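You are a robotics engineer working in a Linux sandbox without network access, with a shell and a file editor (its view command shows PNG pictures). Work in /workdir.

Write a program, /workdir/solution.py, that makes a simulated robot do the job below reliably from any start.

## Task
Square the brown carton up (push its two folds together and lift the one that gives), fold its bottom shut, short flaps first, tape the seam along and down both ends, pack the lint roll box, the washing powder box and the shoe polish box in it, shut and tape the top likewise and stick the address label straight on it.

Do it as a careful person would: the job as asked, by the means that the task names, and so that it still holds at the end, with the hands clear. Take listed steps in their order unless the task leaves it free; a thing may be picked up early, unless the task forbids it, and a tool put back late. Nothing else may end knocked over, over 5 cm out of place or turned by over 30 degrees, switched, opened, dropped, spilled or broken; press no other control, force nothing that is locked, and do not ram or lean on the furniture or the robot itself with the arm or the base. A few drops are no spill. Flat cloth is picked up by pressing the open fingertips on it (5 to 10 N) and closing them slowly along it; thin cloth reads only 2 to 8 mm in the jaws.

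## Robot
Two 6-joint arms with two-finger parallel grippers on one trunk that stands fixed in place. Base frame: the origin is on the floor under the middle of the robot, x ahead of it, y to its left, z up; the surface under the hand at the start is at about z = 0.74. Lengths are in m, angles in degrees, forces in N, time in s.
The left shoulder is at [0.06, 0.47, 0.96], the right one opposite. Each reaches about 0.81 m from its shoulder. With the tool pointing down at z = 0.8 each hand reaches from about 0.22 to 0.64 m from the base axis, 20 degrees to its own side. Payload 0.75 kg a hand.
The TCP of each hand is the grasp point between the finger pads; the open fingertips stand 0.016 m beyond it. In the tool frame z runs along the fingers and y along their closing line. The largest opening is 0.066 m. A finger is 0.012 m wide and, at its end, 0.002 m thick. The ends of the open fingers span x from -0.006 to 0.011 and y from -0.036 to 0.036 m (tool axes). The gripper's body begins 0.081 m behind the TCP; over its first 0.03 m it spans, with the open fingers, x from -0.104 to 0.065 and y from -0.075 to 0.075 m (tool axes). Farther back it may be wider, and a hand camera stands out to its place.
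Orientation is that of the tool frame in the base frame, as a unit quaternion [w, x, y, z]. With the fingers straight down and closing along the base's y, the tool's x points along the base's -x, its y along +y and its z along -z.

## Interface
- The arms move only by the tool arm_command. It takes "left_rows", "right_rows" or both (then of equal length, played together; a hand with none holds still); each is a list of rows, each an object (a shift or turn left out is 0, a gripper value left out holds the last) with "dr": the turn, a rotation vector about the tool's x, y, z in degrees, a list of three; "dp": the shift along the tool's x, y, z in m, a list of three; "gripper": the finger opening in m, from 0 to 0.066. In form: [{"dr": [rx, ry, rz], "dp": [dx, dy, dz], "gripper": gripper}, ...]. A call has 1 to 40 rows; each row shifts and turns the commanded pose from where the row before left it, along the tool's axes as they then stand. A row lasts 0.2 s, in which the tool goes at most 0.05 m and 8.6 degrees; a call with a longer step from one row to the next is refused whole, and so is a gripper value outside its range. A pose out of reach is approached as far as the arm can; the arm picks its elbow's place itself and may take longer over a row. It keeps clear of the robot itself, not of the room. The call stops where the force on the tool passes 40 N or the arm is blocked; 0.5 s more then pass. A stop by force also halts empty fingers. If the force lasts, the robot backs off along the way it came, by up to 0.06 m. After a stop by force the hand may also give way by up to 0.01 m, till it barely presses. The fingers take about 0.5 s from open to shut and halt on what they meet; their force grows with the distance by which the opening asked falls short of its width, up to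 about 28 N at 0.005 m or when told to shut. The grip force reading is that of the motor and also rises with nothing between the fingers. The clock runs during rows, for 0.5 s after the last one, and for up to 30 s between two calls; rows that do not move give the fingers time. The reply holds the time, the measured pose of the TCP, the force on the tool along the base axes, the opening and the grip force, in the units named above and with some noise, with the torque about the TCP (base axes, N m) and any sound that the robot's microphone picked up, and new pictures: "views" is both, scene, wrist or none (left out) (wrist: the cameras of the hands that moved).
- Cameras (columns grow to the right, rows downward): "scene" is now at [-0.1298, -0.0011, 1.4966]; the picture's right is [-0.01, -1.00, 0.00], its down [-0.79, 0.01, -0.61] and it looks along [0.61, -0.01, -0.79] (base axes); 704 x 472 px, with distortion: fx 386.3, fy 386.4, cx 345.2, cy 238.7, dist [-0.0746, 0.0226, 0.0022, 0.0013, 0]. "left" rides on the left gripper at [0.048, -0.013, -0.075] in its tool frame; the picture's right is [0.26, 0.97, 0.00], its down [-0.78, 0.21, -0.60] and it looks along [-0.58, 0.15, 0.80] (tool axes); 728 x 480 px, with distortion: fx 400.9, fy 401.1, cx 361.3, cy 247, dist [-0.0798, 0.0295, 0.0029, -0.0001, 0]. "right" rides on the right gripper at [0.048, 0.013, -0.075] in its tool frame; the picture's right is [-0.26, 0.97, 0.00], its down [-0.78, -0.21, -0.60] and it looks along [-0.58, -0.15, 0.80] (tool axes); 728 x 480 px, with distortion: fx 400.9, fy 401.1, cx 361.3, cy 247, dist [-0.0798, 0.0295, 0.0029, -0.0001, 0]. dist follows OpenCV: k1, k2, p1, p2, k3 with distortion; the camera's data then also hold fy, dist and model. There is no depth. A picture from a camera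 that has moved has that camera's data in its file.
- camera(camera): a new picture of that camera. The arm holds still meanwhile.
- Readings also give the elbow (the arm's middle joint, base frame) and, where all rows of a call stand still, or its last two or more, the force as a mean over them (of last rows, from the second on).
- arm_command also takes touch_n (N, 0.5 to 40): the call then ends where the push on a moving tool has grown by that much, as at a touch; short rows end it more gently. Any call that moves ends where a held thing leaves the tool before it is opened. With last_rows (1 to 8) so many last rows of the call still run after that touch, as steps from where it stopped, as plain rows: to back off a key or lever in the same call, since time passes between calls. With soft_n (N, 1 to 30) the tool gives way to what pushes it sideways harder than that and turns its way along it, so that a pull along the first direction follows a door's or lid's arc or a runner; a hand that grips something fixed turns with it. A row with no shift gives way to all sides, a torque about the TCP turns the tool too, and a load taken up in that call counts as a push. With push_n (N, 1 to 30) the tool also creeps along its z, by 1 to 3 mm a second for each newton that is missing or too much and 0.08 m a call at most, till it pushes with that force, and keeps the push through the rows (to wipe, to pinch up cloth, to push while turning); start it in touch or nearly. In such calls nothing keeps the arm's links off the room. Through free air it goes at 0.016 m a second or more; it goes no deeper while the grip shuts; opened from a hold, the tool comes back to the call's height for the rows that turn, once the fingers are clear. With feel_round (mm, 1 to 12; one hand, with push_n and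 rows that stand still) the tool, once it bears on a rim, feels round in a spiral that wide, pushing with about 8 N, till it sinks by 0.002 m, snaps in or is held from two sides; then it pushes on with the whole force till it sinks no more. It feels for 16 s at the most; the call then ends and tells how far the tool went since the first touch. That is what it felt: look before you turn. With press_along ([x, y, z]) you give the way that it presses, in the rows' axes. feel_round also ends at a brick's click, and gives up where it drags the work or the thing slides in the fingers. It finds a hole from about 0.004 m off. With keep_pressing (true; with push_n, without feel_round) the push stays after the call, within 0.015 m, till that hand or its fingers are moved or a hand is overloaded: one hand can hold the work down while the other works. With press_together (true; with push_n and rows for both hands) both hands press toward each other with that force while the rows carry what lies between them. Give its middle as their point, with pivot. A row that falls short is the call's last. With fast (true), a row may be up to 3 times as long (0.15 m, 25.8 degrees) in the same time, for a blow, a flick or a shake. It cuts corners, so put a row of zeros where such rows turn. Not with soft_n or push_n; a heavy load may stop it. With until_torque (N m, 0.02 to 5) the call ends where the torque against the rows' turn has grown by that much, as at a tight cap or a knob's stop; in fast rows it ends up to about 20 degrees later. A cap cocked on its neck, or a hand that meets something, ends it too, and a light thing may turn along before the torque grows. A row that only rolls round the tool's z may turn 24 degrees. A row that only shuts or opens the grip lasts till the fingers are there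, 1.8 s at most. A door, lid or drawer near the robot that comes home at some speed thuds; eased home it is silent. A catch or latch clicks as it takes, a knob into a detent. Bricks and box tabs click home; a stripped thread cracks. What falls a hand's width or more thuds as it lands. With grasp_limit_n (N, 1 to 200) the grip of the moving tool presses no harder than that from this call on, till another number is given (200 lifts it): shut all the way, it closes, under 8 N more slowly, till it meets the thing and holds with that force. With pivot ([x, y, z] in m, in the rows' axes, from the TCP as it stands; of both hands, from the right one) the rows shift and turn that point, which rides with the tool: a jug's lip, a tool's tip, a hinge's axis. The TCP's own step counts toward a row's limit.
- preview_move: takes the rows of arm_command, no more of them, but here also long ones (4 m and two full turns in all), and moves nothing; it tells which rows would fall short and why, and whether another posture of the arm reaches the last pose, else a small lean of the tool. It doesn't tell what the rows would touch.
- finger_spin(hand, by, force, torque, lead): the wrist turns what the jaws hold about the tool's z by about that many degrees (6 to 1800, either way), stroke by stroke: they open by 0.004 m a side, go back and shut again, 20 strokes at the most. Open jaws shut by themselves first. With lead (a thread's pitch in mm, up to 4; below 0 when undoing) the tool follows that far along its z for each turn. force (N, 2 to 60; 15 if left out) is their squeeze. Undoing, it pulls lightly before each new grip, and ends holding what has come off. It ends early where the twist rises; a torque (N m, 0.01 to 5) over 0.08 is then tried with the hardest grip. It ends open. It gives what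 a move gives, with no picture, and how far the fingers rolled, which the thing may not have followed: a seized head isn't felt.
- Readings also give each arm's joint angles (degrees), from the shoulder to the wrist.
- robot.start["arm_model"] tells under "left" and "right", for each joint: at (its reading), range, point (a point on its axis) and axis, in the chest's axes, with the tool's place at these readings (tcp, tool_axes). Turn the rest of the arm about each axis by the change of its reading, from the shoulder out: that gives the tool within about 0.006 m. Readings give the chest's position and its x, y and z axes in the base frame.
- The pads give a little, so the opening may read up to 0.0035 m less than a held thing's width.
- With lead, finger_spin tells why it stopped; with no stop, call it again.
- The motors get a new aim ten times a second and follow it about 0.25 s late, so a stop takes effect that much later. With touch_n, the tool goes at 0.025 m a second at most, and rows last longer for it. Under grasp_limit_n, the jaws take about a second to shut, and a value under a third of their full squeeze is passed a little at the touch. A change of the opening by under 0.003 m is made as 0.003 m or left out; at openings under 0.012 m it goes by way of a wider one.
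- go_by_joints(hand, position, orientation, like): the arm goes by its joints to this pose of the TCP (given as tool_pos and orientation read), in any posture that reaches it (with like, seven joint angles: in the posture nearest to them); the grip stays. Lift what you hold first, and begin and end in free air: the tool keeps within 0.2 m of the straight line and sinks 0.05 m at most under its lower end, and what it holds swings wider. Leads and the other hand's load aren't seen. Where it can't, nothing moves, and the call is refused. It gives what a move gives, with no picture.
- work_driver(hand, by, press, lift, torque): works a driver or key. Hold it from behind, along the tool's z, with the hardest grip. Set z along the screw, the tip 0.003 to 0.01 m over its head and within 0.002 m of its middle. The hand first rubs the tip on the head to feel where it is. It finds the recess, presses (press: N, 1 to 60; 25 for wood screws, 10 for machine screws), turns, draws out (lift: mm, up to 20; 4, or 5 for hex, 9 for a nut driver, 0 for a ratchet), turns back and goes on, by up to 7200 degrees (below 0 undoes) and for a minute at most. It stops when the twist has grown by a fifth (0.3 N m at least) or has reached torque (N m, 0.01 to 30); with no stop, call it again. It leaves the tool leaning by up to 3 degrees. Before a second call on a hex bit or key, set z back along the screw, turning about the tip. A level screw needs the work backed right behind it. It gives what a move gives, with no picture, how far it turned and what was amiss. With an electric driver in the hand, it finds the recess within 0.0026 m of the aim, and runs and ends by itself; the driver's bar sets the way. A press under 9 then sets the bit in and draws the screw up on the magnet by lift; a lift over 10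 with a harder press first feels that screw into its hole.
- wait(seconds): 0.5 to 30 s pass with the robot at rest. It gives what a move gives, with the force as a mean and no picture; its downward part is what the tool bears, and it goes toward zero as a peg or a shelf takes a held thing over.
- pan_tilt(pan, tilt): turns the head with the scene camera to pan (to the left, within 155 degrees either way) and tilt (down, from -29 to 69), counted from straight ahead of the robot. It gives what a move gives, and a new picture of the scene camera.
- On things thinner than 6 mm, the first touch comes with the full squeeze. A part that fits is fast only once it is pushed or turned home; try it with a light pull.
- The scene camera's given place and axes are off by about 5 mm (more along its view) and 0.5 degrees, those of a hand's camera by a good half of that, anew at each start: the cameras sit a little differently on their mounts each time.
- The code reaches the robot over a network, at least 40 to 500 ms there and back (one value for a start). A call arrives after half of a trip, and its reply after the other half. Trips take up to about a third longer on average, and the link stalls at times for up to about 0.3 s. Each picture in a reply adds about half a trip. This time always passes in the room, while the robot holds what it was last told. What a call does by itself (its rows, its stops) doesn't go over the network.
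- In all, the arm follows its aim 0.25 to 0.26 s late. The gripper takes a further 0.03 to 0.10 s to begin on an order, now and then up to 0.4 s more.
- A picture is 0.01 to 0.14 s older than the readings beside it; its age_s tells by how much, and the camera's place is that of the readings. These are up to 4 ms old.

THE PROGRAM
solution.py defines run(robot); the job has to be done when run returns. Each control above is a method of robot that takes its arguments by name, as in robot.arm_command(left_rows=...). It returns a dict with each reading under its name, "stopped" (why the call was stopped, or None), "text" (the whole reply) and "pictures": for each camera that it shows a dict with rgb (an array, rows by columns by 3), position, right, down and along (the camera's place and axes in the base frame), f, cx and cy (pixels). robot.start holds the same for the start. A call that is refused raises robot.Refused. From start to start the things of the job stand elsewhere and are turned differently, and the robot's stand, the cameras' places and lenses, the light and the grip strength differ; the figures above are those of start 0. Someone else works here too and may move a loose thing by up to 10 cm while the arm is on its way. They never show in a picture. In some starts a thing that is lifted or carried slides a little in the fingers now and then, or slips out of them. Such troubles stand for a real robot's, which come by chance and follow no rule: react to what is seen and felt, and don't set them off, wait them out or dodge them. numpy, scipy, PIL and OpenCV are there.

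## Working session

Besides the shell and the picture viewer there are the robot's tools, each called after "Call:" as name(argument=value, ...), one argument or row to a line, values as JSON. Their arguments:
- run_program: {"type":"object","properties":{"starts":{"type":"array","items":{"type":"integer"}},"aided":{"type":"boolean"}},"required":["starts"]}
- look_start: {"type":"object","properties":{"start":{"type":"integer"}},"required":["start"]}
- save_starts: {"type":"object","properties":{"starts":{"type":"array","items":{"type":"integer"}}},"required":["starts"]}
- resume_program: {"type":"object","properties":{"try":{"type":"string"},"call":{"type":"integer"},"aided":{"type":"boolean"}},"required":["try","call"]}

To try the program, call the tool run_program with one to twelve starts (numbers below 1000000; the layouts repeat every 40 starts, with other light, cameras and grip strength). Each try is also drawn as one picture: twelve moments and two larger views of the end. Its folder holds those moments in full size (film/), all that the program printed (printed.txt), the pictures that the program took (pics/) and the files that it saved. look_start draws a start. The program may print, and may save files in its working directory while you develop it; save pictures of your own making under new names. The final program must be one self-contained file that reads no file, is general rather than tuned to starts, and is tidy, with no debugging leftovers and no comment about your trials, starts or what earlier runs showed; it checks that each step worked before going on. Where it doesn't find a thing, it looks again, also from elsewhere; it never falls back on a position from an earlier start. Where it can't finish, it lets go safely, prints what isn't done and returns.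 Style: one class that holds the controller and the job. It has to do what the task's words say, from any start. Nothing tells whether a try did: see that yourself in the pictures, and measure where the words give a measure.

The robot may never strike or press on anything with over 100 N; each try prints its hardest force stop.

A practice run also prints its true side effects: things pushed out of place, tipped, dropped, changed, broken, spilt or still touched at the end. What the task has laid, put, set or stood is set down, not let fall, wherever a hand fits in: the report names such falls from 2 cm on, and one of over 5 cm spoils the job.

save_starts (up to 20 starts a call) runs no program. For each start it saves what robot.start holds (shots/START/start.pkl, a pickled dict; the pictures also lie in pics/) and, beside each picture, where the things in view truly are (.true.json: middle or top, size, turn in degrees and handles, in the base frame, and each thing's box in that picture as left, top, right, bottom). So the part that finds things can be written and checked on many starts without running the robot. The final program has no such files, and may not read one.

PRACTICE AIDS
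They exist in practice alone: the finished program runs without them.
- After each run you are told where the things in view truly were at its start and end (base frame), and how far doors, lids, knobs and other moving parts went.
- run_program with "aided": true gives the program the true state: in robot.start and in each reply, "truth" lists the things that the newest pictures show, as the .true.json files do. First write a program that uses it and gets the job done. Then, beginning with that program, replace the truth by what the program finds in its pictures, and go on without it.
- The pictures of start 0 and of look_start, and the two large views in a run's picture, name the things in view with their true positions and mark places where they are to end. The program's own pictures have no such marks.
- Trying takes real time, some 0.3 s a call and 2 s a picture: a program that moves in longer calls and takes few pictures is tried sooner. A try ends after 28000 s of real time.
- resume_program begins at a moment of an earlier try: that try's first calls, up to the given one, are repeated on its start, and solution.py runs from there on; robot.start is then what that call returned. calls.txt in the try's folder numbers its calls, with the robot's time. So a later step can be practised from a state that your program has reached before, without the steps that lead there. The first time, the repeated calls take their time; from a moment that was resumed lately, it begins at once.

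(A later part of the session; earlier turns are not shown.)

```bash
cd /workdir; cat src/a_head.py src/b_see.py
```

```text
"""Erects, packs, tapes and labels a carton with two soft six-joint arms and three cameras."""
import contextlib
import itertools

import cv2
import numpy as np
from scipy import optimize, sparse
import scipy.sparse.linalg
from scipy.spatial.transform import Rotation

X, Y, Z = np.eye(3)
NONE = np.zeros(3)
HANDS = ("left", "right")
SIDE = {"left": -1, "right": 1}
OTHER = {"left": "right", "right": "left"}
TABLE = 0.742
PLATFORM = np.array([[-0.4, -0.7, 0.833], [0.19, -0.7, 0.833], [0.19, 0.7, 0.833], [-0.4, 0.7, 0.833]])

# The joints: range, stiffness (N m a degree), lag by friction (degrees) and sag under the arm's weight (degrees a N m).
LIMITS = np.array([[-175, 175], [-104, 70], [2, 178], [-175, 175], [-105, 126], [-175, 175]], float)
STIFFNESS = np.array([1.25, 4.6, 4.0, 1.0, 1.6, 0.2])
FRICTION = np.array([0.1, 0.66, 0.4, 0.14, 0.18, 0.15])
SAG = np.array([0.0, 0.13, 0.115, 0.95, 0.45, 1.0])
UPPER_ARM, FOREARM, WRIST = np.array([0.06, 0.0, 0.3]), 0.3, 0.1998
OPEN = 0.066
DOWN = np.diag([-1.0, 1.0, -1.0])
TIP = np.array([0.0025, 0.0, 0.015])
FOLD_TIP = {"left": np.array([0.0025, -0.002, 0.016]), "right": np.array([0.0025, -0.016, 0.016])}
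FOLD_OPENING, CORNER_OPENING = {"left": 0.0, "right": 0.032}, {"left": 0.0, "right": 0.04}
REST = np.array([-10.0, -20.0, 105.0, 0.0, 85.0, 0.0])
SURVEY = np.array([[-7, 30, 63, 29, 110, -61], [58, 24, 70, -51, 63, -114], [79, -45, 154, -102, 31, -116],
                   [78, -18, 119, 153, -79, -157], [42, 35, 37, 11, 71, 128], [-40, -40, 145, 75, 90, 70],
                   [-29, -28, 150, -129, -88, 126], [40, -10, 105, 0, 85, 10]], float)


class Failed(Exception):
    """A step of the job could not be done."""


class GunDropped(Failed):
    """The tape gun has left the hand."""


def vec(*values):
    return np.array(values, float)


def sin(degrees):
    return np.sin(np.radians(degrees))


def cos(degrees):
    return np.cos(np.radians(degrees))


def unit(v):
    return np.asarray(v, float) / np.linalg.norm(v)


def wrap(degrees, period=360):
    return (degrees + period / 2) % period - period / 2


def heading(degrees):
    return vec(cos(degrees), sin(degrees), 0)


def azimuth(v):
    return np.degrees(np.arctan2(v[1], v[0]))


def turn(axis, degrees):
    """The rotation about a unit axis."""
    k = np.array([[0, -axis[2], axis[1]], [axis[2], 0, -axis[0]], [-axis[1], axis[0], 0]])
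    return np.eye(3) + sin(degrees) * k + (1 - cos(degrees)) * k @ k


def to_vector(rotation):
    return Rotation.from_matrix(rotation).as_rotvec(degrees=True)


def from_vector(degrees):
    angle = np.linalg.norm(degrees)
    return turn(degrees / angle, angle) if angle > 1e-9 else np.eye(3)


def frame(z, x=None, y=None):
    """Axes with this z, and x or y as near to the given one as can be."""
    z = unit(z)
    x = unit(np.cross(y, z) if x is None else x - z * (x @ z))
    return np.c_[x, np.cross(z, x), z]


def sloping(way, pitch):
    """Tool axes that point along a level way and down by the pitch, with the hand's camera beneath."""
    return frame(way * cos(pitch) - Z * sin(pitch), x=-way * sin(pitch) - Z * cos(pitch))


def slanting(way, cone, spin=90):
    """Tool axes that slant across the closing line toward a wall, from above or by the cone angle from the side."""
    return turn(way, cone * np.sign(way[1])) @ sloping(way, 42) @ turn(Z, spin)


def at(point, axes, tool_point=TIP, force=NONE):
    """The waypoint that brings a point of the tool to a place, where it exerts a force."""
    return point - axes @ tool_point, axes, np.r_[force, np.cross(axes @ tool_point, force)]


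def shifted(waypoint, shift):
    """The waypoint moved, without its force."""
    return at(waypoint[0] + shift, waypoint[1], NONE)


def loaded(waypoint, force, tool_point=TIP):
    """The waypoint with a further force."""
    return waypoint[0], waypoint[1], waypoint[2] + at(NONE, waypoint[1], tool_point, force)[2]


def between(a, b, share):
    return (a[0] + (b[0] - a[0]) * share, a[1] @ from_vector(to_vector(a[1].T @ b[1]) * share),
            a[2] + (b[2] - a[2]) * share)


def steps(a, b, step, angle):
    return max(1, int(np.ceil(max(np.linalg.norm(b[0] - a[0]) / step,
                                  np.linalg.norm(to_vector(a[1].T @ b[1])) / angle) - 1e-6)))


def shoulder(hand):
    return vec(0.06, -0.47 * SIDE[hand], 0.96)


def forward(hand, q):
    """The TCP, the tool's axes, the elbow and the wrist at these joint angles."""
    s = SIDE[hand]
    axes = turn(Z, s * q[0]) @ turn(Y, q[1])
    elbow = shoulder(hand) + axes @ UPPER_ARM
    axes = axes @ turn(Y, q[2])
    wrist = elbow + axes[:, 2] * FOREARM
    axes = axes @ turn(Z, s * q[3]) @ turn(Y, q[4]) @ turn(Z, s * q[5])
    return wrist + axes[:, 2] * WRIST, axes, elbow, wrist


def inverse(hand, waypoint, spare=0.008):
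    """The joint angles for a pose, with the wrist bent either way; none if it leaves less reach to spare."""
    s, upper = SIDE[hand], np.linalg.norm(UPPER_ARM)
    w = waypoint[0] - waypoint[1][:, 2] * WRIST - shoulder(hand)
    d = np.linalg.norm(w)
    if not 0.1 < d < upper + FOREARM - spare:
        return []
    d = min(d, upper + FOREARM - 0.004)
    slope = np.degrees(np.arctan2(np.hypot(w[0], w[1]), w[2]))
    lift = slope - np.degrees(np.arccos((upper**2 + d * d - FOREARM**2) / (2 * upper * d))
                              + np.arctan2(UPPER_ARM[0], UPPER_ARM[2]))
    pitch = slope + np.degrees(np.arccos((FOREARM**2 + d * d - upper**2) / (2 * FOREARM * d)))
    m = (turn(Z, azimuth(w)) @ turn(Y, pitch)).T @ waypoint[1]
    bend = np.degrees(np.arccos(np.clip(m[2, 2], -1, 1)))
    return [vec(s * azimuth(w), lift, pitch - lift, s * azimuth(k * m[:, 2]), k * bend,
                s * azimuth((-k * m[2, 0], k * m[2, 1]))) for k in (1, -1)]


def nearest(hand, waypoint, like, spare):
    found = [like + wrap(q - like) for q in inverse(hand, waypoint, spare)]
    return min(found, key=lambda q: np.abs(q - like).sum()) if found else None


def margin(q):
    return min((q - LIMITS[:, 0]).min(), (LIMITS[:, 1] - q).min())


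def jacobian(hand, q):
    """The TCP's shift and turn for a turn of each joint (radians)."""
    s = SIDE[hand]
    tcp, axes, elbow, wrist = forward(hand, q)
    base = turn(Z, s * q[0])
    fore = base @ turn(Y, q[1] + q[2])
    turns = np.array([s * Z, base[:, 1], base[:, 1], s * fore[:, 2], (fore @ turn(Z, s * q[3]))[:, 1], s * axes[:, 2]])
    places = np.array([shoulder(hand), shoulder(hand), elbow, wrist, wrist, wrist])
    return np.c_[np.cross(turns, tcp - places), turns].T


def own_weight(hand, q):
    """The torque with which each joint holds the arm up."""
    tcp, axes, elbow, wrist = forward(hand, q)
    torque = np.zeros(6)
    for weight, centre, joints in ((7.8, (shoulder(hand) + elbow) / 2, 2), (8.8, (elbow + wrist) / 2, 3),
                                   (8.3, wrist + axes @ vec(-0.012, 0, 0.085), 6)):
        torque[:joints] += (jacobian(hand, q).T @ np.r_[weight * Z, np.cross(centre - tcp, weight * Z)])[:joints]
    return torque


def project(view, points):
    """The pixels (column, row) of points; those outside the lens's field land far off the picture."""
    local = (np.asarray(points) - view["place"]) @ view["axes"]
    depth = np.maximum(local[..., 2], 1e-3)
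    x, y = np.clip(local[..., 0] / depth, -2, 2), np.clip(local[..., 1] / depth, -2, 2)
    k1, k2, p1, p2, k3 = view["dist"]
    r2 = x * x + y * y
    gain = 1 + r2 * (k1 + r2 * (k2 + r2 * k3))
    return np.stack([view["f"] * (x * gain + 2 * p1 * x * y + p2 * (r2 + 2 * x * x)) + view["cx"],
                     view["fy"] * (y * gain + p1 * (r2 + 2 * y * y) + 2 * p2 * x * y) + view["cy"]], -1)


def undistort(view, pixels):
    """The rays through pixels in the camera's axes, with z = 1."""
    lens = np.array([[view["f"], 0, view["cx"]], [0, view["fy"], view["cy"]], [0, 0, 1.0]])
    flat = cv2.undistortPoints(np.asarray(pixels, float).reshape(-1, 1, 2), lens, np.asarray(view["dist"], float))
    return np.c_[flat.reshape(-1, 2), np.ones(len(flat))]


def on_level(view, pixels, z):
    rays = undistort(view, pixels) @ view["axes"].T
    return view["place"] + rays * ((z - view["place"][2]) / np.minimum(rays[:, 2], -1e-3))[:, None]


def corrected(shot, error):
    """A picture with its camera's true pose, given six joint offsets and the mount's shift and turn."""
    place, axes = shot["place"], shot["axes"]
    if shot["camera"] in HANDS:
        read, true = forward(shot["camera"], shot["q"]), forward(shot["camera"], shot["q"] + error[:6])
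        change = true[1] @ read[1].T
        place, axes = true[0] + change @ (place - read[0]), change @ axes
    return {**shot, "place": place + axes @ error[6:9], "axes": axes @ from_vector(error[9:])}


def feature_tracks(shots):
    """Points seen in three pictures or more, each as a list of (picture, ray in its camera's axes)."""
    sift, found = cv2.SIFT_create(1500, contrastThreshold=0.02), []
    for shot in shots:
        zoom = 2 if shot["camera"] == "scene" else 1
        grey = cv2.resize(cv2.cvtColor(shot["rgb"], cv2.COLOR_RGB2GRAY), None, fx=zoom, fy=zoom,
                          interpolation=cv2.INTER_CUBIC)
        lit = (cv2.blur(grey, (15, 15)) > 0.35 * np.percentile(grey, 85)).astype(np.uint8)
        keys, marks = sift.detectAndCompute(grey, cv2.erode(lit, np.ones((9, 9), np.uint8)))
        pixels = (np.array([k.pt for k in keys] or [(0, 0)]) + 0.5) / zoom - 0.5
        found.append((marks, undistort(shot, pixels), on_level(shot, pixels, TABLE + 0.03)))
    parent = {}

    def root(node):
        while parent.setdefault(node, node) != node:
            node = parent[node]
        return node

    for i, j in itertools.combinations(range(len(shots)), 2):
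        if shots[i]["camera"] == shots[j]["camera"] == "scene" or min(len(found[i][1]), len(found[j][1])) < 12:
            continue
        pairs = np.array([(a.queryIdx, a.trainIdx) for a, b in cv2.BFMatcher().knnMatch(found[i][0], found[j][0], 2)
                          if a.distance < 0.75 * b.distance], int).reshape(-1, 2)
        pairs = pairs[np.linalg.norm(found[i][2][pairs[:, 0]] - found[j][2][pairs[:, 1]], axis=1) < 0.25]
        if len(pairs) >= 12:
            good = cv2.findEssentialMat(found[i][1][pairs[:, 0], :2], found[j][1][pairs[:, 1], :2], np.eye(3),
                                        cv2.RANSAC, 0.999, 0.003)[1]
            if good is not None and np.count_nonzero(good) >= 10:
                for a, b in pairs[good.ravel() > 0]:
                    parent[root((i, a))] = root((j, b))
    groups = {}
    for node in list(parent):
        groups.setdefault(root(node), []).append(node)
    return [[(i, found[i][1][k]) for i, k in group] for group in groups.values()
            if len({i for i, _ in group}) == len(group) >= 3]


def meeting_point(places, directions):
    across = np.eye(3) - directions[:, :, None] * directions[:, None, :] / (directions**2).sum(1)[:, None, None]
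    return np.linalg.solve(across.sum(0) + 1e-9 * np.eye(3), np.einsum("nij,nj->i", across, places))


def adjust_bundle(shots):
    """The errors of the arms and camera mounts that make the pictures agree, and each camera's count of good points."""
    cameras, tracks, points = HANDS + ("scene",), [], []
    for track in feature_tracks(shots):
        point = meeting_point(np.array([shots[i]["place"] for i, _ in track]),
                              np.array([shots[i]["axes"] @ ray for i, ray in track]))
        if 0.2 < point[0] < 1.0 and 0.66 < point[2] < 1.05:
            tracks.append(track)
            points.append(point)
    if len(tracks) < 50:
        raise Failed("the cameras see too little to be calibrated")
    seen_in = np.array([i for track in tracks for i, _ in track])
    which = np.array([n for n, track in enumerate(tracks) for _ in track])
    rays = np.array([ray[:2] for track in tracks for _, ray in track])
    owner = np.array([cameras.index(shot["camera"]) for shot in shots])
    spread = np.outer((1, 1, 2), (0.6, 0.4, 0.4, 2, 2, 1.5, 0.0025, 0.0025, 0.0035, 0.2, 0.2, 0.2))
    prior = np.r_[(0.7 / spread.ravel())**2, np.full(3 * len(points), 10.0)]
    columns = np.repeat(np.c_[owner[seen_in, None] * 12 + np.arange(12), 36 + which[:, None] * 3 + np.arange(3)], 2, 0)
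    errors, points = np.zeros((3, 12)), np.array(points)

    def misfit(error, point):
        views = [corrected(shot, error[k]) for shot, k in zip(shots, owner)]
        local = np.einsum("nji,nj->ni", np.array([v["axes"] for v in views])[seen_in],
                          point[which] - np.array([v["place"] for v in views])[seen_in])
        return (local[:, :2] / local[:, 2:] - rays) * 400

    for tolerance in np.maximum(25 * 0.75**np.arange(20), 0.7):
        miss = misfit(errors, points)
        weight = 1 / np.sqrt(1 + (miss**2).sum(1, keepdims=True) / tolerance**2)
        slopes = [misfit(errors + 1e-5 * e, points) for e in np.eye(12)]
        slopes += [misfit(errors, points + 1e-5 * e) for e in np.eye(3)]
        slopes = np.stack([(s - miss) * weight / 1e-5 for s in slopes], -1)
        system = sparse.csr_matrix((slopes.ravel(), (np.repeat(np.arange(miss.size), 15), columns.ravel())),
                                   shape=(miss.size, len(prior)))
        change = sparse.linalg.spsolve((system.T @ system + sparse.diags(prior)).tocsc(),
                                       system.T @ (miss * weight).ravel()
                                       + prior * np.r_[errors.ravel(), np.zeros(points.size)])
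        errors, points = errors - change[:36].reshape(3, 12), points - change[36:].reshape(-1, 3)
    good = np.linalg.norm(misfit(errors, points), axis=1) < 1.2
    return dict(zip(cameras, errors)), np.bincount(owner[seen_in][good], minlength=3)


def block(centre, yaw, size):
    """An upright box as an obstacle: its middle, axes and half size."""
    return np.array(centre, float), turn(Z, yaw), np.array(size, float) / 2


def bounds(faces, yaw):
    """The block of that heading which encloses the faces."""
    points = np.concatenate(faces) @ turn(Z, yaw)
    return block(turn(Z, yaw) @ (points.min(0) + points.max(0)) / 2, yaw, np.ptp(points, 0))


def on_table(place, size, offset=(0, 0)):
    """A block on the table; place is x, y and heading, and the offset goes along and across that heading."""
    return block(vec(*place[:2], TABLE + size[2] / 2) + turn(Z, place[2]) @ vec(*offset[:2], 0), place[2], size)


def gap_to(spheres, box):
    """The least distance of spheres (rows of x, y, z, radius) from a box."""
    out = np.abs((spheres[:, :3] - box[0]) @ box[1]) - box[2]
    return (np.linalg.norm(np.maximum(out, 0), axis=1) + np.minimum(out.max(1), 0) - spheres[:, 3]).min()


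def footprint(box):
    """Points round the sides of an upright box, as spheres 5 mm over the table."""
    corners = box[0] + np.array([(-1, -1, 0), (1, -1, 0), (1, 1, 0), (-1, 1, 0)]) * box[2] @ box[1].T
    ring = np.linspace(corners, np.roll(corners, -1, 0), 8, endpoint=False).reshape(-1, 3)
    return np.c_[ring[:, :2], np.full((len(ring), 2), (TABLE + 0.005, 0))]


def clearance(things, zones):
    """The least distance over the table between small blocks and larger ones."""
    points = np.concatenate([footprint(thing) for thing in things])
    return min((gap_to(points, zone) for zone in zones), default=1.0)


def gap_between(a, b):
    return (np.linalg.norm(a[:, None, :3] - b[None, :, :3], axis=2) - a[:, 3:] - b[:, 3]).min()


def hand_spheres(opening):
    """The fingers (first ten rows), rail, cameras and wrist as spheres in the tool's axes."""
    finger = ((0.0025, 0.001, 0.010, 0.005), (0.002, 0.002, -0.004, 0.009), (0, 0.004, -0.02, 0.014),
              (0, 0.006, -0.04, 0.02), (0, 0.008, -0.062, 0.025))
    return np.array([(x, s * (opening / 2 + y), z, r) for x, y, z, r in finger for s in (-1, 1)]
                    + [(x, y, -0.097, 0.017) for x in (-0.012, 0.012) for y in np.linspace(-0.06, 0.06, 5)]
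                    + [(0.046, -0.01, -0.094, 0.018), (0.046, 0.01, -0.094, 0.018), (-0.055, 0, -0.12, 0.028),
                       (-0.086, 0, -0.118, 0.028), (0, 0, -0.135, 0.04), (0, 0, -0.17, 0.035), (0, 0, -0.2, 0.04)])


def placed(spheres, pose):
    return np.c_[pose[0] + spheres[:, :3] @ pose[1].T, spheres[:, 3]]


def rod(a, b, radius, count):
    return np.c_[np.linspace(a, b, count), np.full(count, radius)]


def log_colour(rgb):
    """Log ratios of red to green and green to blue, and the log brightness."""
    level = np.log(cv2.GaussianBlur(rgb.astype(np.float32), (0, 0), 0.6) + 6)
    return np.stack([level[..., 0] - level[..., 1], level[..., 1] - level[..., 2], level.mean(-1)], -1)


def sample(image, pixels):
    if len(pixels) == 0:
        return np.zeros(pixels.shape[:-1] + image.shape[2:])
    flat = np.asarray(pixels, np.float32).reshape(len(pixels), -1, 2)
    values = cv2.remap(image, flat[..., 0], flat[..., 1], cv2.INTER_LINEAR, borderMode=cv2.BORDER_REPLICATE)
    return values.reshape(pixels.shape[:-1] + image.shape[2:])


def in_sight(view, points, faces=()):
    """Which points lie in the picture with neither an arm nor one of the faces before them."""
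    pixels, rays = project(view, points), points - view["place"]
    seen = (pixels > 3).all(1) & (pixels < np.array(view["rgb"].shape[1::-1]) - 4).all(1)
    length = np.linalg.norm(rays, axis=1)
    rays = rays / length[:, None]
    spheres = np.concatenate(view["arms"])
    spheres = spheres[np.linalg.norm(spheres[:, :3] - view["place"], axis=1) > spheres[:, 3] + 0.012]
    centres = spheres[:, :3] - view["place"]
    along = rays @ centres.T
    seen &= ~(((centres**2).sum(1) - along**2 < spheres[:, 3]**2) & (along > 0) & (along < length[:, None])).any(1)
    for face in [PLATFORM, *faces]:
        normal = np.cross(face[1] - face[0], face[2] - face[1])
        reach = ((face[0] - view["place"]) @ normal) / (rays @ normal + 1e-15)
        hits = view["place"] + rays * reach[:, None]
        inward = np.cross(normal, np.roll(face, -1, 0) - face)
        seen &= ~((hits @ inward.T > (inward * face).sum(1)).all(1) & (reach > 0) & (reach < length - 0.004))
    return seen


def wood_colour(views):
    """The table's colour in one camera's pictures, against which all other colours are judged."""
    points = np.random.default_rng(0).random((3000, 3)) * (0.45, 0.9, 0) + (0.24, -0.5, TABLE)
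    colours = np.concatenate([sample(log_colour(v["rgb"]), project(v, points))[in_sight(v, points)] for v in views])
    return np.median(colours[colours[:, 2] > np.percentile(colours[:, 2], 55)], 0)


def likeness(view, colour):
    """How much each pixel has a colour, from 0 to 1."""
    a, b, light = np.moveaxis(view["colour"], -1, 0)
    ramps = {"card": lambda: ((a + 0.045 * light - 0.022) / 0.035, (0.3 - a + b) / 0.1),
             "green": lambda: ((-a - 0.14) / 0.12, (b + 0.2) / 0.1),
             "blue": lambda: ((-a - b - 0.5) / 0.15, (-b - 0.25) / 0.1),
             "red": lambda: ((a - 0.2) / 0.15, (a - b - 0.25) / 0.15),
             "gun": lambda: ((a - 0.17) / 0.1, (a + b - 0.3) / 0.15),
             "white": lambda: ((-a - b - 0.12) / 0.1, (light + 0.6) / 0.25, (a + 0.3) / 0.1, (b + 0.42) / 0.1),
             "dark": lambda: ((-light - 0.5) / 0.25, (-a - b - 0.15) / 0.12)}[colour]()
    return np.clip(np.min(ramps, 0), 0, 1).astype(np.float32)


def outline(view, faces):
    mask = np.zeros(view["rgb"].shape[:2], np.uint8)
    for face in faces:
        ring = np.linspace(face, np.roll(face, -1, 0), 3, endpoint=False, axis=1).reshape(-1, 3)
        cv2.fillPoly(mask, [np.round(project(view, ring) * 16).astype(np.int32)], 1, shift=4)
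    return mask.astype(np.float32)


def coverage(view, faces, colour):
    """The share of a thing's outside that shows its colour, as far as that is in sight."""
    faces = np.array(faces)
    centres, normals = faces.mean(1), np.cross(faces[:, 1] - faces[:, 0], faces[:, 2] - faces[:, 1])
    facing = ((centres - centres.mean(0)) * normals).sum(1) * ((view["place"] - centres) * normals).sum(1) > 0
    points = np.concatenate([(k * faces + (1 - k) * centres[:, None])[facing].reshape(-1, 3) for k in (0.3, 0.8)])
    seen = in_sight(view, points)
    shades = {"colour": sample(view["colour"], project(view, points))}
    return likeness(shades, colour)[seen].sum() / max(seen.sum(), 0.4 * len(seen), 1)


def rims(faces):
    return np.concatenate([np.stack([face, np.roll(face, -1, 0)], 1) for face in faces])


def fit(views, model, guess, spread, colour, screens=(), scales=(1, 0.5, 0.2, 0.08)):
    """The parameters at which a model's edges lie best on those in the pictures, and how well they do (0 to 1).

    The model gives the faces and the edges of the thing; screens are faces that may hide it."""
    guess, spread, random = np.array(guess, float), np.array(spread, float), np.random.default_rng(0)
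    best, maps, quality = guess, [likeness(view, colour) for view in views], 0.0
    counts = np.ceil(np.linalg.norm(np.diff(model(guess)[1], axis=1)[:, 0], axis=1) / 0.008).astype(int)
    edge = np.repeat(np.arange(len(counts)), counts)
    share = np.concatenate([(np.arange(n) + 0.5) / n for n in counts])[:, None]

    def points(edges):
        return edges[edge, 0] * (1 - share) + edges[edge, 1] * share

    for scale in scales:
        faces, edges = model(best)
        here, moved = points(edges), [points(model(best + 0.01 * s)[1]) for s in np.diag(spread)]
        profiles, slopes, offsets = [], [], np.arange(-40, 40.1, 0.5)
        for view, like in zip(views, maps):
            pixels = project(view, here)
            tangent = project(view, here + 0.01 * (edges[edge, 1] - edges[edge, 0])) - pixels
            tangent /= np.linalg.norm(tangent, axis=1, keepdims=True) + 1e-9
            seen = in_sight(view, here, list(faces) + list(screens))
            if not seen.any():
                continue
            pixels, tangent = pixels[seen], tangent[seen]
            normal = tangent[:, ::-1] * (1, -1)
            line = pixels[:, None] + offsets[:, None] * normal[:, None]
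            shade = sum(sample(view["colour"], line + k * tangent[:, None]) for k in (-1.2, 0, 1.2)) * vec(0.6, 0.6, 0.33)
            jump = np.linalg.norm(np.roll(shade, -2, 1) - np.roll(shade, 2, 1), axis=2)
            mask, has = outline(view, faces), sample(like, line)
            side = sample(mask, pixels + 3 * normal) - sample(mask, pixels - 3 * normal)
            border = sum(np.roll(has, -k, 1) - np.roll(has, k, 1) for k in (1, 2, 4, 6)) / 4
            profiles.append(0.6 * jump / (jump + 0.15) + 0.6 * side[:, None] * border)
            slopes.append(np.stack([((project(view, m[seen]) - pixels) * normal).sum(1) * 100 for m in moved], 1))
        if not profiles:
            return best, 0.0
        profiles, slopes = np.concatenate(profiles).astype(np.float32), np.concatenate(slopes)
        profiles -= np.median(profiles[:, 50:-50], axis=1, keepdims=True)
        profiles[:, :8] = profiles[:, -8:] = 0
        blur = np.clip(0.25 * scale * np.median(np.linalg.norm(slopes, axis=1)), 0.4, 4)
        smooth = cv2.GaussianBlur(profiles, (0, 1), 2 * blur)

        def scores(changes):
            where = np.clip(80 + 2 * changes @ slopes.T, 0, 159.9)
            low, rows = where.astype(int), np.arange(len(slopes))
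            value = smooth[rows, low] + (smooth[rows, low + 1] - smooth[rows, low]) * (where - low)
            return value.mean(1) - 0.001 * (((best - guess) / spread + changes)**2).sum(1)

        change = np.zeros(len(guess))
        for reach in (1, 0.5):
            tries = np.r_[[change], change + random.uniform(-1, 1, (700, len(guess))) * scale * reach]
            change = tries[scores(tries).argmax()]
        for reach, axis in itertools.product((1, 0.3, 0.1), np.eye(len(guess))):
            tries = change + np.linspace(-1, 1, 21)[:, None] * axis * scale * reach
            change = tries[scores(tries).argmax()]
        best, quality = best + change * spread, scores(change[None])[0] * min(1, len(slopes) / (0.25 * len(edge)))
    return best, quality


def from_above(view, colour, z):
    """A grid over the table at height z, 4 mm fine, and how much it has a colour: -0.5 to 0.5, or 0 where hidden."""
    grid = np.stack(np.meshgrid(np.arange(0.08, 0.8, 0.004), np.arange(-0.68, 0.48, 0.004), [z], indexing="ij"), -1)[:, :, 0]
    seen = in_sight(view, grid.reshape(-1, 3)).reshape(grid.shape[:2])
    return grid, (sample(cv2.blur(likeness(view, colour), (2, 2)), project(view, grid)) - 0.5) * seen


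def candidates(view, colour, z, size, yaws, count=2, rim=0.02):
    """The places and headings at which a rectangle of a colour stands out best from what lies round it."""
    grid, like = from_above(view, colour, z)
    reach = int((np.hypot(*size[:2]) / 2 + rim) / 0.004) + 2
    cells = np.moveaxis(np.mgrid[-reach:reach + 1, -reach:reach + 1], 0, -1) * 0.004
    scores = []
    for yaw in yaws:
        out = (np.abs(cells @ turn(Z, yaw)[:2, :2]) - np.array(size[:2]) / 2).max(-1)
        inside, ring = out < 0, (out > 0.002) & (out < rim)
        scores.append(cv2.filter2D(like, -1, inside / inside.sum() - 0.7 * ring / ring.sum(), borderType=cv2.BORDER_CONSTANT))
    scores, found = np.array(scores), []
    while len(found) < count and scores.max() > 0.3:
        k, i, j = np.unravel_index(scores.argmax(), scores.shape)
        found.append(vec(*grid[i, j, :2], yaws[k]))
        scores[:, np.linalg.norm(grid - grid[i, j], axis=-1) < 0.7 * size[1]] = 0
    return found


def fit_card(view, model, guesses, spread, search=False):
    """Fits a model of the carton; a search goes on round the guesses where they fit badly."""
    def tried(start):
        place, quality = fit([view], model, start, spread, "card")
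        return place, quality * coverage(view, model(place)[0], "card")

    fits = [tried(guess) for guess in guesses]
    if search and best_fit(fits, 0.22) is None:
        shifts = itertools.product(np.linspace(-0.12, 0.12, 9), np.linspace(-0.12, 0.12, 9), range(-45, 46, 15))
        starts = [np.r_[guess[:3] + shift, guess[3:]] for shift in shifts for guess in guesses]
        fits += map(tried, sorted(starts, key=lambda start: -coverage(view, model(start)[0], "card"))[:25 * len(guesses)])
    return max(fits, key=lambda found: found[1])


def best_fit(fits, least):
    place, quality = max(fits, key=lambda found: found[1], default=(None, 0))
    return place if quality > least else None


def quad(centre, u, v):
    return np.array([centre - u - v, centre + u - v, centre + u + v, centre - u + v])


def cuboid(centre, axes, half):
    h = axes.T * np.array(half)[:, None]
    return [quad(centre + s * h[k], h[k - 1], h[k - 2]) for k in range(3) for s in (-1, 1)]


def disc(centre, axes, radius, count=16):
    return centre + radius * np.array([heading(a) for a in np.arange(count) * 360 / count]) @ axes.T
```

```bash
cd /workdir; cat src/c_things.py src/e_look.py
```

```text
# The things: sizes in m. The gun's axes are x toward its nose, y to the side that trails, z toward its hub.
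GOODS = {"lint roll box": ("green", vec(0.105, 0.047, 0.047)), "washing powder box": ("blue", vec(0.085, 0.052, 0.04)),
         "shoe polish box": ("red", vec(0.08, 0.045, 0.036))}
LONG, SHORT, WALL, FLAP, FLOOR = 0.1135, 0.0785, 0.051, 0.075, 0.007
NEAR, FAR, RIGHT, LEFT = range(4)
SQUEEZE, LEANS, PACKING_LEANS = 6, (10, 25, -10, 33, 40, -25, 48, 55, -40), (10, 20)
# A fingertip holds on card only end on, or else slanting across its closing line: the tool's pitch and spin for that.
DRAGGING = (85, 0), (85, 90), (85, -90), (80, 0), (48, 90), (48, -90), (53, 90), (53, -90), (40, 90), (40, -90)
# Places along the open carton, and the tilts with which a hand gets there past the short flaps.
TILTS = (-0.085, -0.02, 0.02, 0.085), (-27, 0, 0, 27)
FLAT, FOLD_SHIFT = vec(0.372, 0.25), 0.073
LABEL, LABEL_HEIGHT = vec(0.114, 0.076), 0.075
ROLL, ROLLER, HANDLE = vec(0.0325, 0.01, 0.001), vec(0.141, -0.051, 0.001), vec(-0.091, -0.017, 0.002)
GRIP, ROLLER_RADIUS, ON_TOP, TAIL = vec(-0.066, -0.018, -0.003), 0.0125, 0.0115, -0.052
NOSE, SLIP = 0.15, (-0.012, -0.004)
LIES = {0: (0, 0.029), 180: (0, 0.029), 90: (7, 0.046), -90: (21, 0.051)}
SEAM = ((-0.16, 0.035, 15), (-0.16, TAIL, 18), (-0.126, 0.015, 18), (0, ON_TOP, 4), (0.11, ON_TOP, -45), (0.145, -0.006, -50), (0.145, -0.018, -63))
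GUN_SPHERES = np.r_[[(*(ROLL + 0.03 * heading(a)), 0.027) for a in range(0, 360, 45)],
                    rod(ROLLER - 0.018 * Z, ROLLER + 0.018 * Z, 0.014, 3), rod((-0.15, -0.017, 0), (0.11, -0.03, 0), 0.016, 8)]
SHAPES = {"gun": (((0.13, 0.024, 0.044), HANDLE), ((0.106, 0.06, 0.06), ROLL), ((0.06, 0.106, 0.06), ROLL),
                  ((0.085, 0.085, 0.06), ROLL), ((0.08, 0.06, 0.056), (0.115, -0.035))),
          "label": (((0.145, 0.12, 0.076), (0.0145, 0)),), "flat": (((*FLAT, 0.011), NONE),),
          **{name: ((size, NONE),) for name, (_, size) in GOODS.items()}}

# Where both arms reach the carton best: x, y and the heading of its seam, for standing it up, shutting and packing it.
STANDING, PACKING = vec(0.34, -0.08, 95), vec(0.335, 0.0, 90)
SHUTTING = np.linspace((0.39, -0.14, 136), (0.385, -0.08, 141.5), 7)


def blocks(name, place):
    return [on_table(place, size, offset) for size, offset in SHAPES[name]]


def box_model(size):
    def model(p):
        faces = cuboid(vec(p[0], p[1], TABLE + size[2] / 2), turn(Z, p[2]), size / 2)
        return faces, rims(faces)
    return model


def flat_model(p):
    """The flat carton from above: p is its middle and the heading toward its left fold."""
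    along, across, centre = heading(p[2]), heading(p[2] - 90), vec(p[0], p[1], TABLE + 0.011)
    faces = [quad(centre + along * s + across * t, along * length, across * width)
             for s, length in ((0.111, 0.075), (-0.075, 0.111)) for t, width in ((-0.088, 0.037), (0, 0.051), (0.088, 0.037))]
    return faces, rims(faces)


def tube_model(p):
    """The opened carton on its side: p is the middle of its lower wall, its heading and the angle at its left fold."""
    along, across = heading(p[2]), heading(p[2] - 90)
    long, short = along * 0.112, (Z * sin(p[3]) - along * cos(p[3])) * 0.0765
    centre = vec(p[0], p[1], TABLE + 0.003) + short
    faces = [quad(centre + s * out + across * t, side, across * width) for out, side in ((short, long), (long, short))
             for s in (-1, 1) for t, width in ((-0.088, 0.037), (0, 0.051), (0.088, 0.037))]
    return faces, rims(faces)


def hanging_label(tip, yaw):
    """The label in the fingertips: p is its slip along and across, its turn and its droop."""
    def model(p):
        along, across = heading(yaw + p[2]), heading(yaw + p[2] + 90)
        start, faces = tip + turn(Z, yaw) @ vec(p[0], p[1], 0) - 0.017 * (along - 0.2 * Z), []
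        for share in (0.15, 0.75, 1, 1.05):
            half = (along * cos(12 + share * p[3]) - Z * sin(12 + share * p[3])) * LABEL[0] / 8
            faces.append(quad(start + half, half, across * LABEL[1] / 2))
            start = start + 2 * half
        edges = rims(faces)
        middles = edges.mean(1)
        return faces, edges[(np.linalg.norm(middles[:, None] - middles, axis=2) < 1e-6).sum(1) == 1]
    return model


def label_model(p, height=LABEL_HEIGHT):
    """The label lying flat: p is its middle and the heading from its free end to its other."""
    face = quad(vec(p[0], p[1], TABLE + height), heading(p[2]) * LABEL[0] / 2, heading(p[2] + 90) * LABEL[1] / 2)
    return [face], rims([face])


def gun_shape(origin, axes):
    top, bottom = disc(ROLL + 0.0235 * Z, np.eye(3), 0.053), disc(ROLL - 0.0235 * Z, np.eye(3), 0.053)
    handle = cuboid(HANDLE, np.eye(3), (0.063, 0.0105, 0.013))
    tape = [np.array([a - 0.0235 * Z, b - 0.0235 * Z, b + 0.0235 * Z, a + 0.0235 * Z])
            for a, b in ((vec(0.076, 0.04, 0.001), vec(0.124, -0.059, 0.001)),
                         (vec(0.124, -0.059, 0.001), ROLLER + vec(0.008, -0.012, 0)))]
    faces = [top, bottom] + handle + tape + [np.array([top[i - 1], top[i], bottom[i], bottom[i - 1]]) for i in range(16)]
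    edges = np.r_[rims([top, bottom, disc(ROLL + 0.0235 * Z, np.eye(3), 0.037)] + handle),
                  [face[pair] for face in tape for pair in ([0, 1], [2, 3])]]
    return [origin + face @ axes.T for face in faces], origin + edges @ axes.T


def lying_gun(p, lie):
    """The origin and axes of the gun on the table; its lie is its roll from hub up."""
    pitch, height = LIES[lie]
    return vec(p[0], p[1], TABLE + height), turn(Z, p[2]) @ turn(Y, -pitch) @ turn(X, lie)


def gun_model(lie):
    return lambda p: gun_shape(*lying_gun(p, lie))


def gun_in_hand(p):
    """The gun's origin and axes in the tool's: p is its swing, lean and twist in the jaws and its slip along x and z."""
    axes = (turn(Z, p[1]) @ turn(X, p[2]) @ turn(Y, p[0] - 90) @ DOWN @ turn(Z, 180)).T
    return -axes @ (GRIP + vec(p[3], 0, p[4])), axes


def carton_faces(centre, along, across, up, upper, lower):
    """The walls and flaps. Flap angles go by side: ahead along, back along, ahead across, back across."""
    faces = []
    for k, (out, edge, hinge) in enumerate(((along * LONG, across * SHORT, WALL - 0.003),
                                            (-along * LONG, across * SHORT, WALL - 0.003),
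                                            (across * SHORT, along * LONG, WALL), (-across * SHORT, along * LONG, WALL))):
        inward = unit(np.cross(up, edge))
        inward *= -np.sign(inward @ out)
        faces.append(quad(centre + out, edge, up * hinge))
        for way, angle in ((up, upper[k]), (-up, lower[k])):
            flap = (way * cos(angle) + inward * sin(angle)) * (FLAP + 0.003 * sin(angle)**2) / 2
            faces.append(quad(centre + out + way * hinge + flap, edge * (0.96 if k < 2 else 0.995), flap))
    return faces


def carton_model(height, lower):
    """The standing carton: p is its middle, heading, skew and the angles of its upper flaps."""
    def model(p):
        faces = carton_faces(vec(p[0], p[1], height), heading(p[2]), heading(p[2] + 90 + p[3]), Z, p[4:], [lower] * 4)
        return faces, rims(faces)
    return model


MODELS = {"gun": (gun_model(0), "gun", 0.2), "label": (label_model, "white", 0.3), "flat": (flat_model, "card", 0.12),
          **{name: (box_model(size), colour, 0.24) for name, (colour, size) in GOODS.items()}}

    # Looking

    def look(self, camera="scene", head=(0, 55)):
        view = corrected(self.shoot(camera, head if camera == "scene" else None), self.error[camera])
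        view["colour"] = log_colour(view["rgb"]) - self.wood[camera]
        return view

    def find_flat(self, view):
        guesses = candidates(view, "card", TABLE + 0.01, FLAT, np.arange(45, 136, 5))
        return best_fit([fit([view], flat_model, guess, (0.02, 0.02, 6), "card") for guess in guesses], 0.12)

    def find_box(self, view, name):
        """A box on the table: its middle and the heading of its long side."""
        (colour, size), fits = GOODS[name], []
        for x, y, _ in candidates(view, colour, TABLE + size[2] / 2, size + 0.01, np.arange(0, 180, 15), 4):
            if self.apart((x, y, 0), "gun"):
                rough = [fit([view], box_model(size), (x, y, yaw), (0.012, 0.012, 14), colour, scales=(1, 0.4, 0.15))
                         for yaw in range(0, 180, 20)]
                fits.append(fit([view], box_model(size), best_fit(rough, -1), (0.005, 0.005, 8), colour))
        return best_fit(fits, 0.2)

    def find_label(self, view):
        fits = []
        for guess in candidates(view, "white", TABLE + LABEL_HEIGHT, LABEL, np.arange(-60, 61, 10), 6):
            place, quality = fit([view], label_model, guess, (0.015, 0.015, 12), "white")
            feeder = np.array([vec(*place[:2], TABLE + LABEL_HEIGHT) + turn(Z, place[2]) @ vec(x, y, 0)
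                               for x in (0, 0.03, 0.06) for y in (-0.048, 0.048)])
            if sample(likeness(view, "dark"), project(view, feeder)).mean() > 0.5:
                fits.append((place, quality))
        return best_fit(fits, 0.3)

    def find_gun(self, view):
        hubs = candidates(view, "red", TABLE + 0.053, (0.064, 0.064), [0], 4)
        rough = [fit([view], gun_model(0), (*(hub - turn(Z, yaw) @ ROLL)[:2], yaw), (0.01, 0.01, 10), "gun", scales=(1, 0.4))
                 for hub in hubs for yaw in range(-45, 61, 15)]
        guess = best_fit(rough, 0.1)
        return None if guess is None else best_fit([fit([view], gun_model(0), guess, (0.005, 0.005, 4), "gun")], 0.2)

    def find_fallen_gun(self):
        """The place and the lie of the gun, however it has landed."""
        for view in itertools.chain([self.look(head=(-25, 48))], self.views(["right"])):
            fits, spots = [], candidates(view, "gun", TABLE + 0.05, (0.1, 0.08), range(0, 180, 30), 3)
            for spot, lie in itertools.product((spot for spot in spots if self.apart(spot, *GOODS)), LIES):
                guesses = ((*(spot - lying_gun((0, 0, yaw), lie)[1] @ ROLL)[:2], yaw) for yaw in range(-180, 180, 20))
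                rough = [fit([view], gun_model(lie), guess, (0.02, 0.02, 12), "gun", scales=(1, 0.4)) for guess in guesses]
                place, quality = fit([view], gun_model(lie), best_fit(rough, -1), (0.008, 0.008, 6), "gun")
                if in_sight(view, np.concatenate(gun_model(lie)(place)[0])).mean() > 0.6:
                    fits.append(((place, lie), quality))
            log("fallen", *sorted(fits, key=lambda f: -f[1])[:3]); self.say("red tape gun")
            if best_fit(fits, 0.25):
                return best_fit(fits, 0.25)
        raise Failed("the tape gun is lost")

    def apart(self, spot, *names):
        """Whether a spot on the table lies outside the named things."""
        return clearance([on_table(spot, (0.01, 0.01, 0.01))], self.blocks_of(*names)) > 0.005

    def blocks_of(self, *names):
        return [box for key, box in self.obstacles.items() if key.startswith(names)]

    def note(self, name, place):
        self.things[name] = place
        self.obstacles.update({f"{name} {k}": box for k, box in enumerate(blocks(name, place))})

    def forget(self, name):
        self.obstacles = {key: box for key, box in self.obstacles.items() if not key.startswith(name)}

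    def views(self, hands=HANDS):
        """Pictures of the table, from ever more places; only the given hands move for them."""
        yield self.look()
        self.rest(*hands)
        for head in ((0, 55), (20, 48), (-25, 48)):
            yield self.look(head=head)
        for hand in hands:
            for q in SURVEY[[7, 4, 1]]:
                self.travel(hand, q)
                yield self.look(hand)
            self.rest(hand)

    def locate(self, *names):
        """Finds things on the table afresh."""
        missing = list(names)
        for view in self.views():
            for name in list(missing):
                place = self.find_box(view, name) if name in GOODS else getattr(self, "find_" + name)(view)
                if place is not None and in_sight(view, np.concatenate(MODELS[name][0](place)[0])).mean() > 0.6:
                    self.note(name, place)
                    missing.remove(name)
            if not missing:
                return
        raise Failed("not found: " + ", ".join(missing))

    def refine(self, name, *cameras):
        """Measures a thing from close by; false if it is no longer where it was."""
        (model, colour, least), before = MODELS[name], self.things[name]
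        views = [self.look(camera) for camera in cameras]
        fits = [fit(views, model, before + 0.012 * shift, (0.012, 0.012, 10), colour) for shift in (NONE, X, -X, Y, -Y)]
        place, quality = max(fits, key=lambda found: found[1] - 2 * np.linalg.norm((found[0] - before)[:2]))
        log("refine", name, place, place - before, quality)
        if quality > least:
            self.note(name, place)
        return quality > least
```

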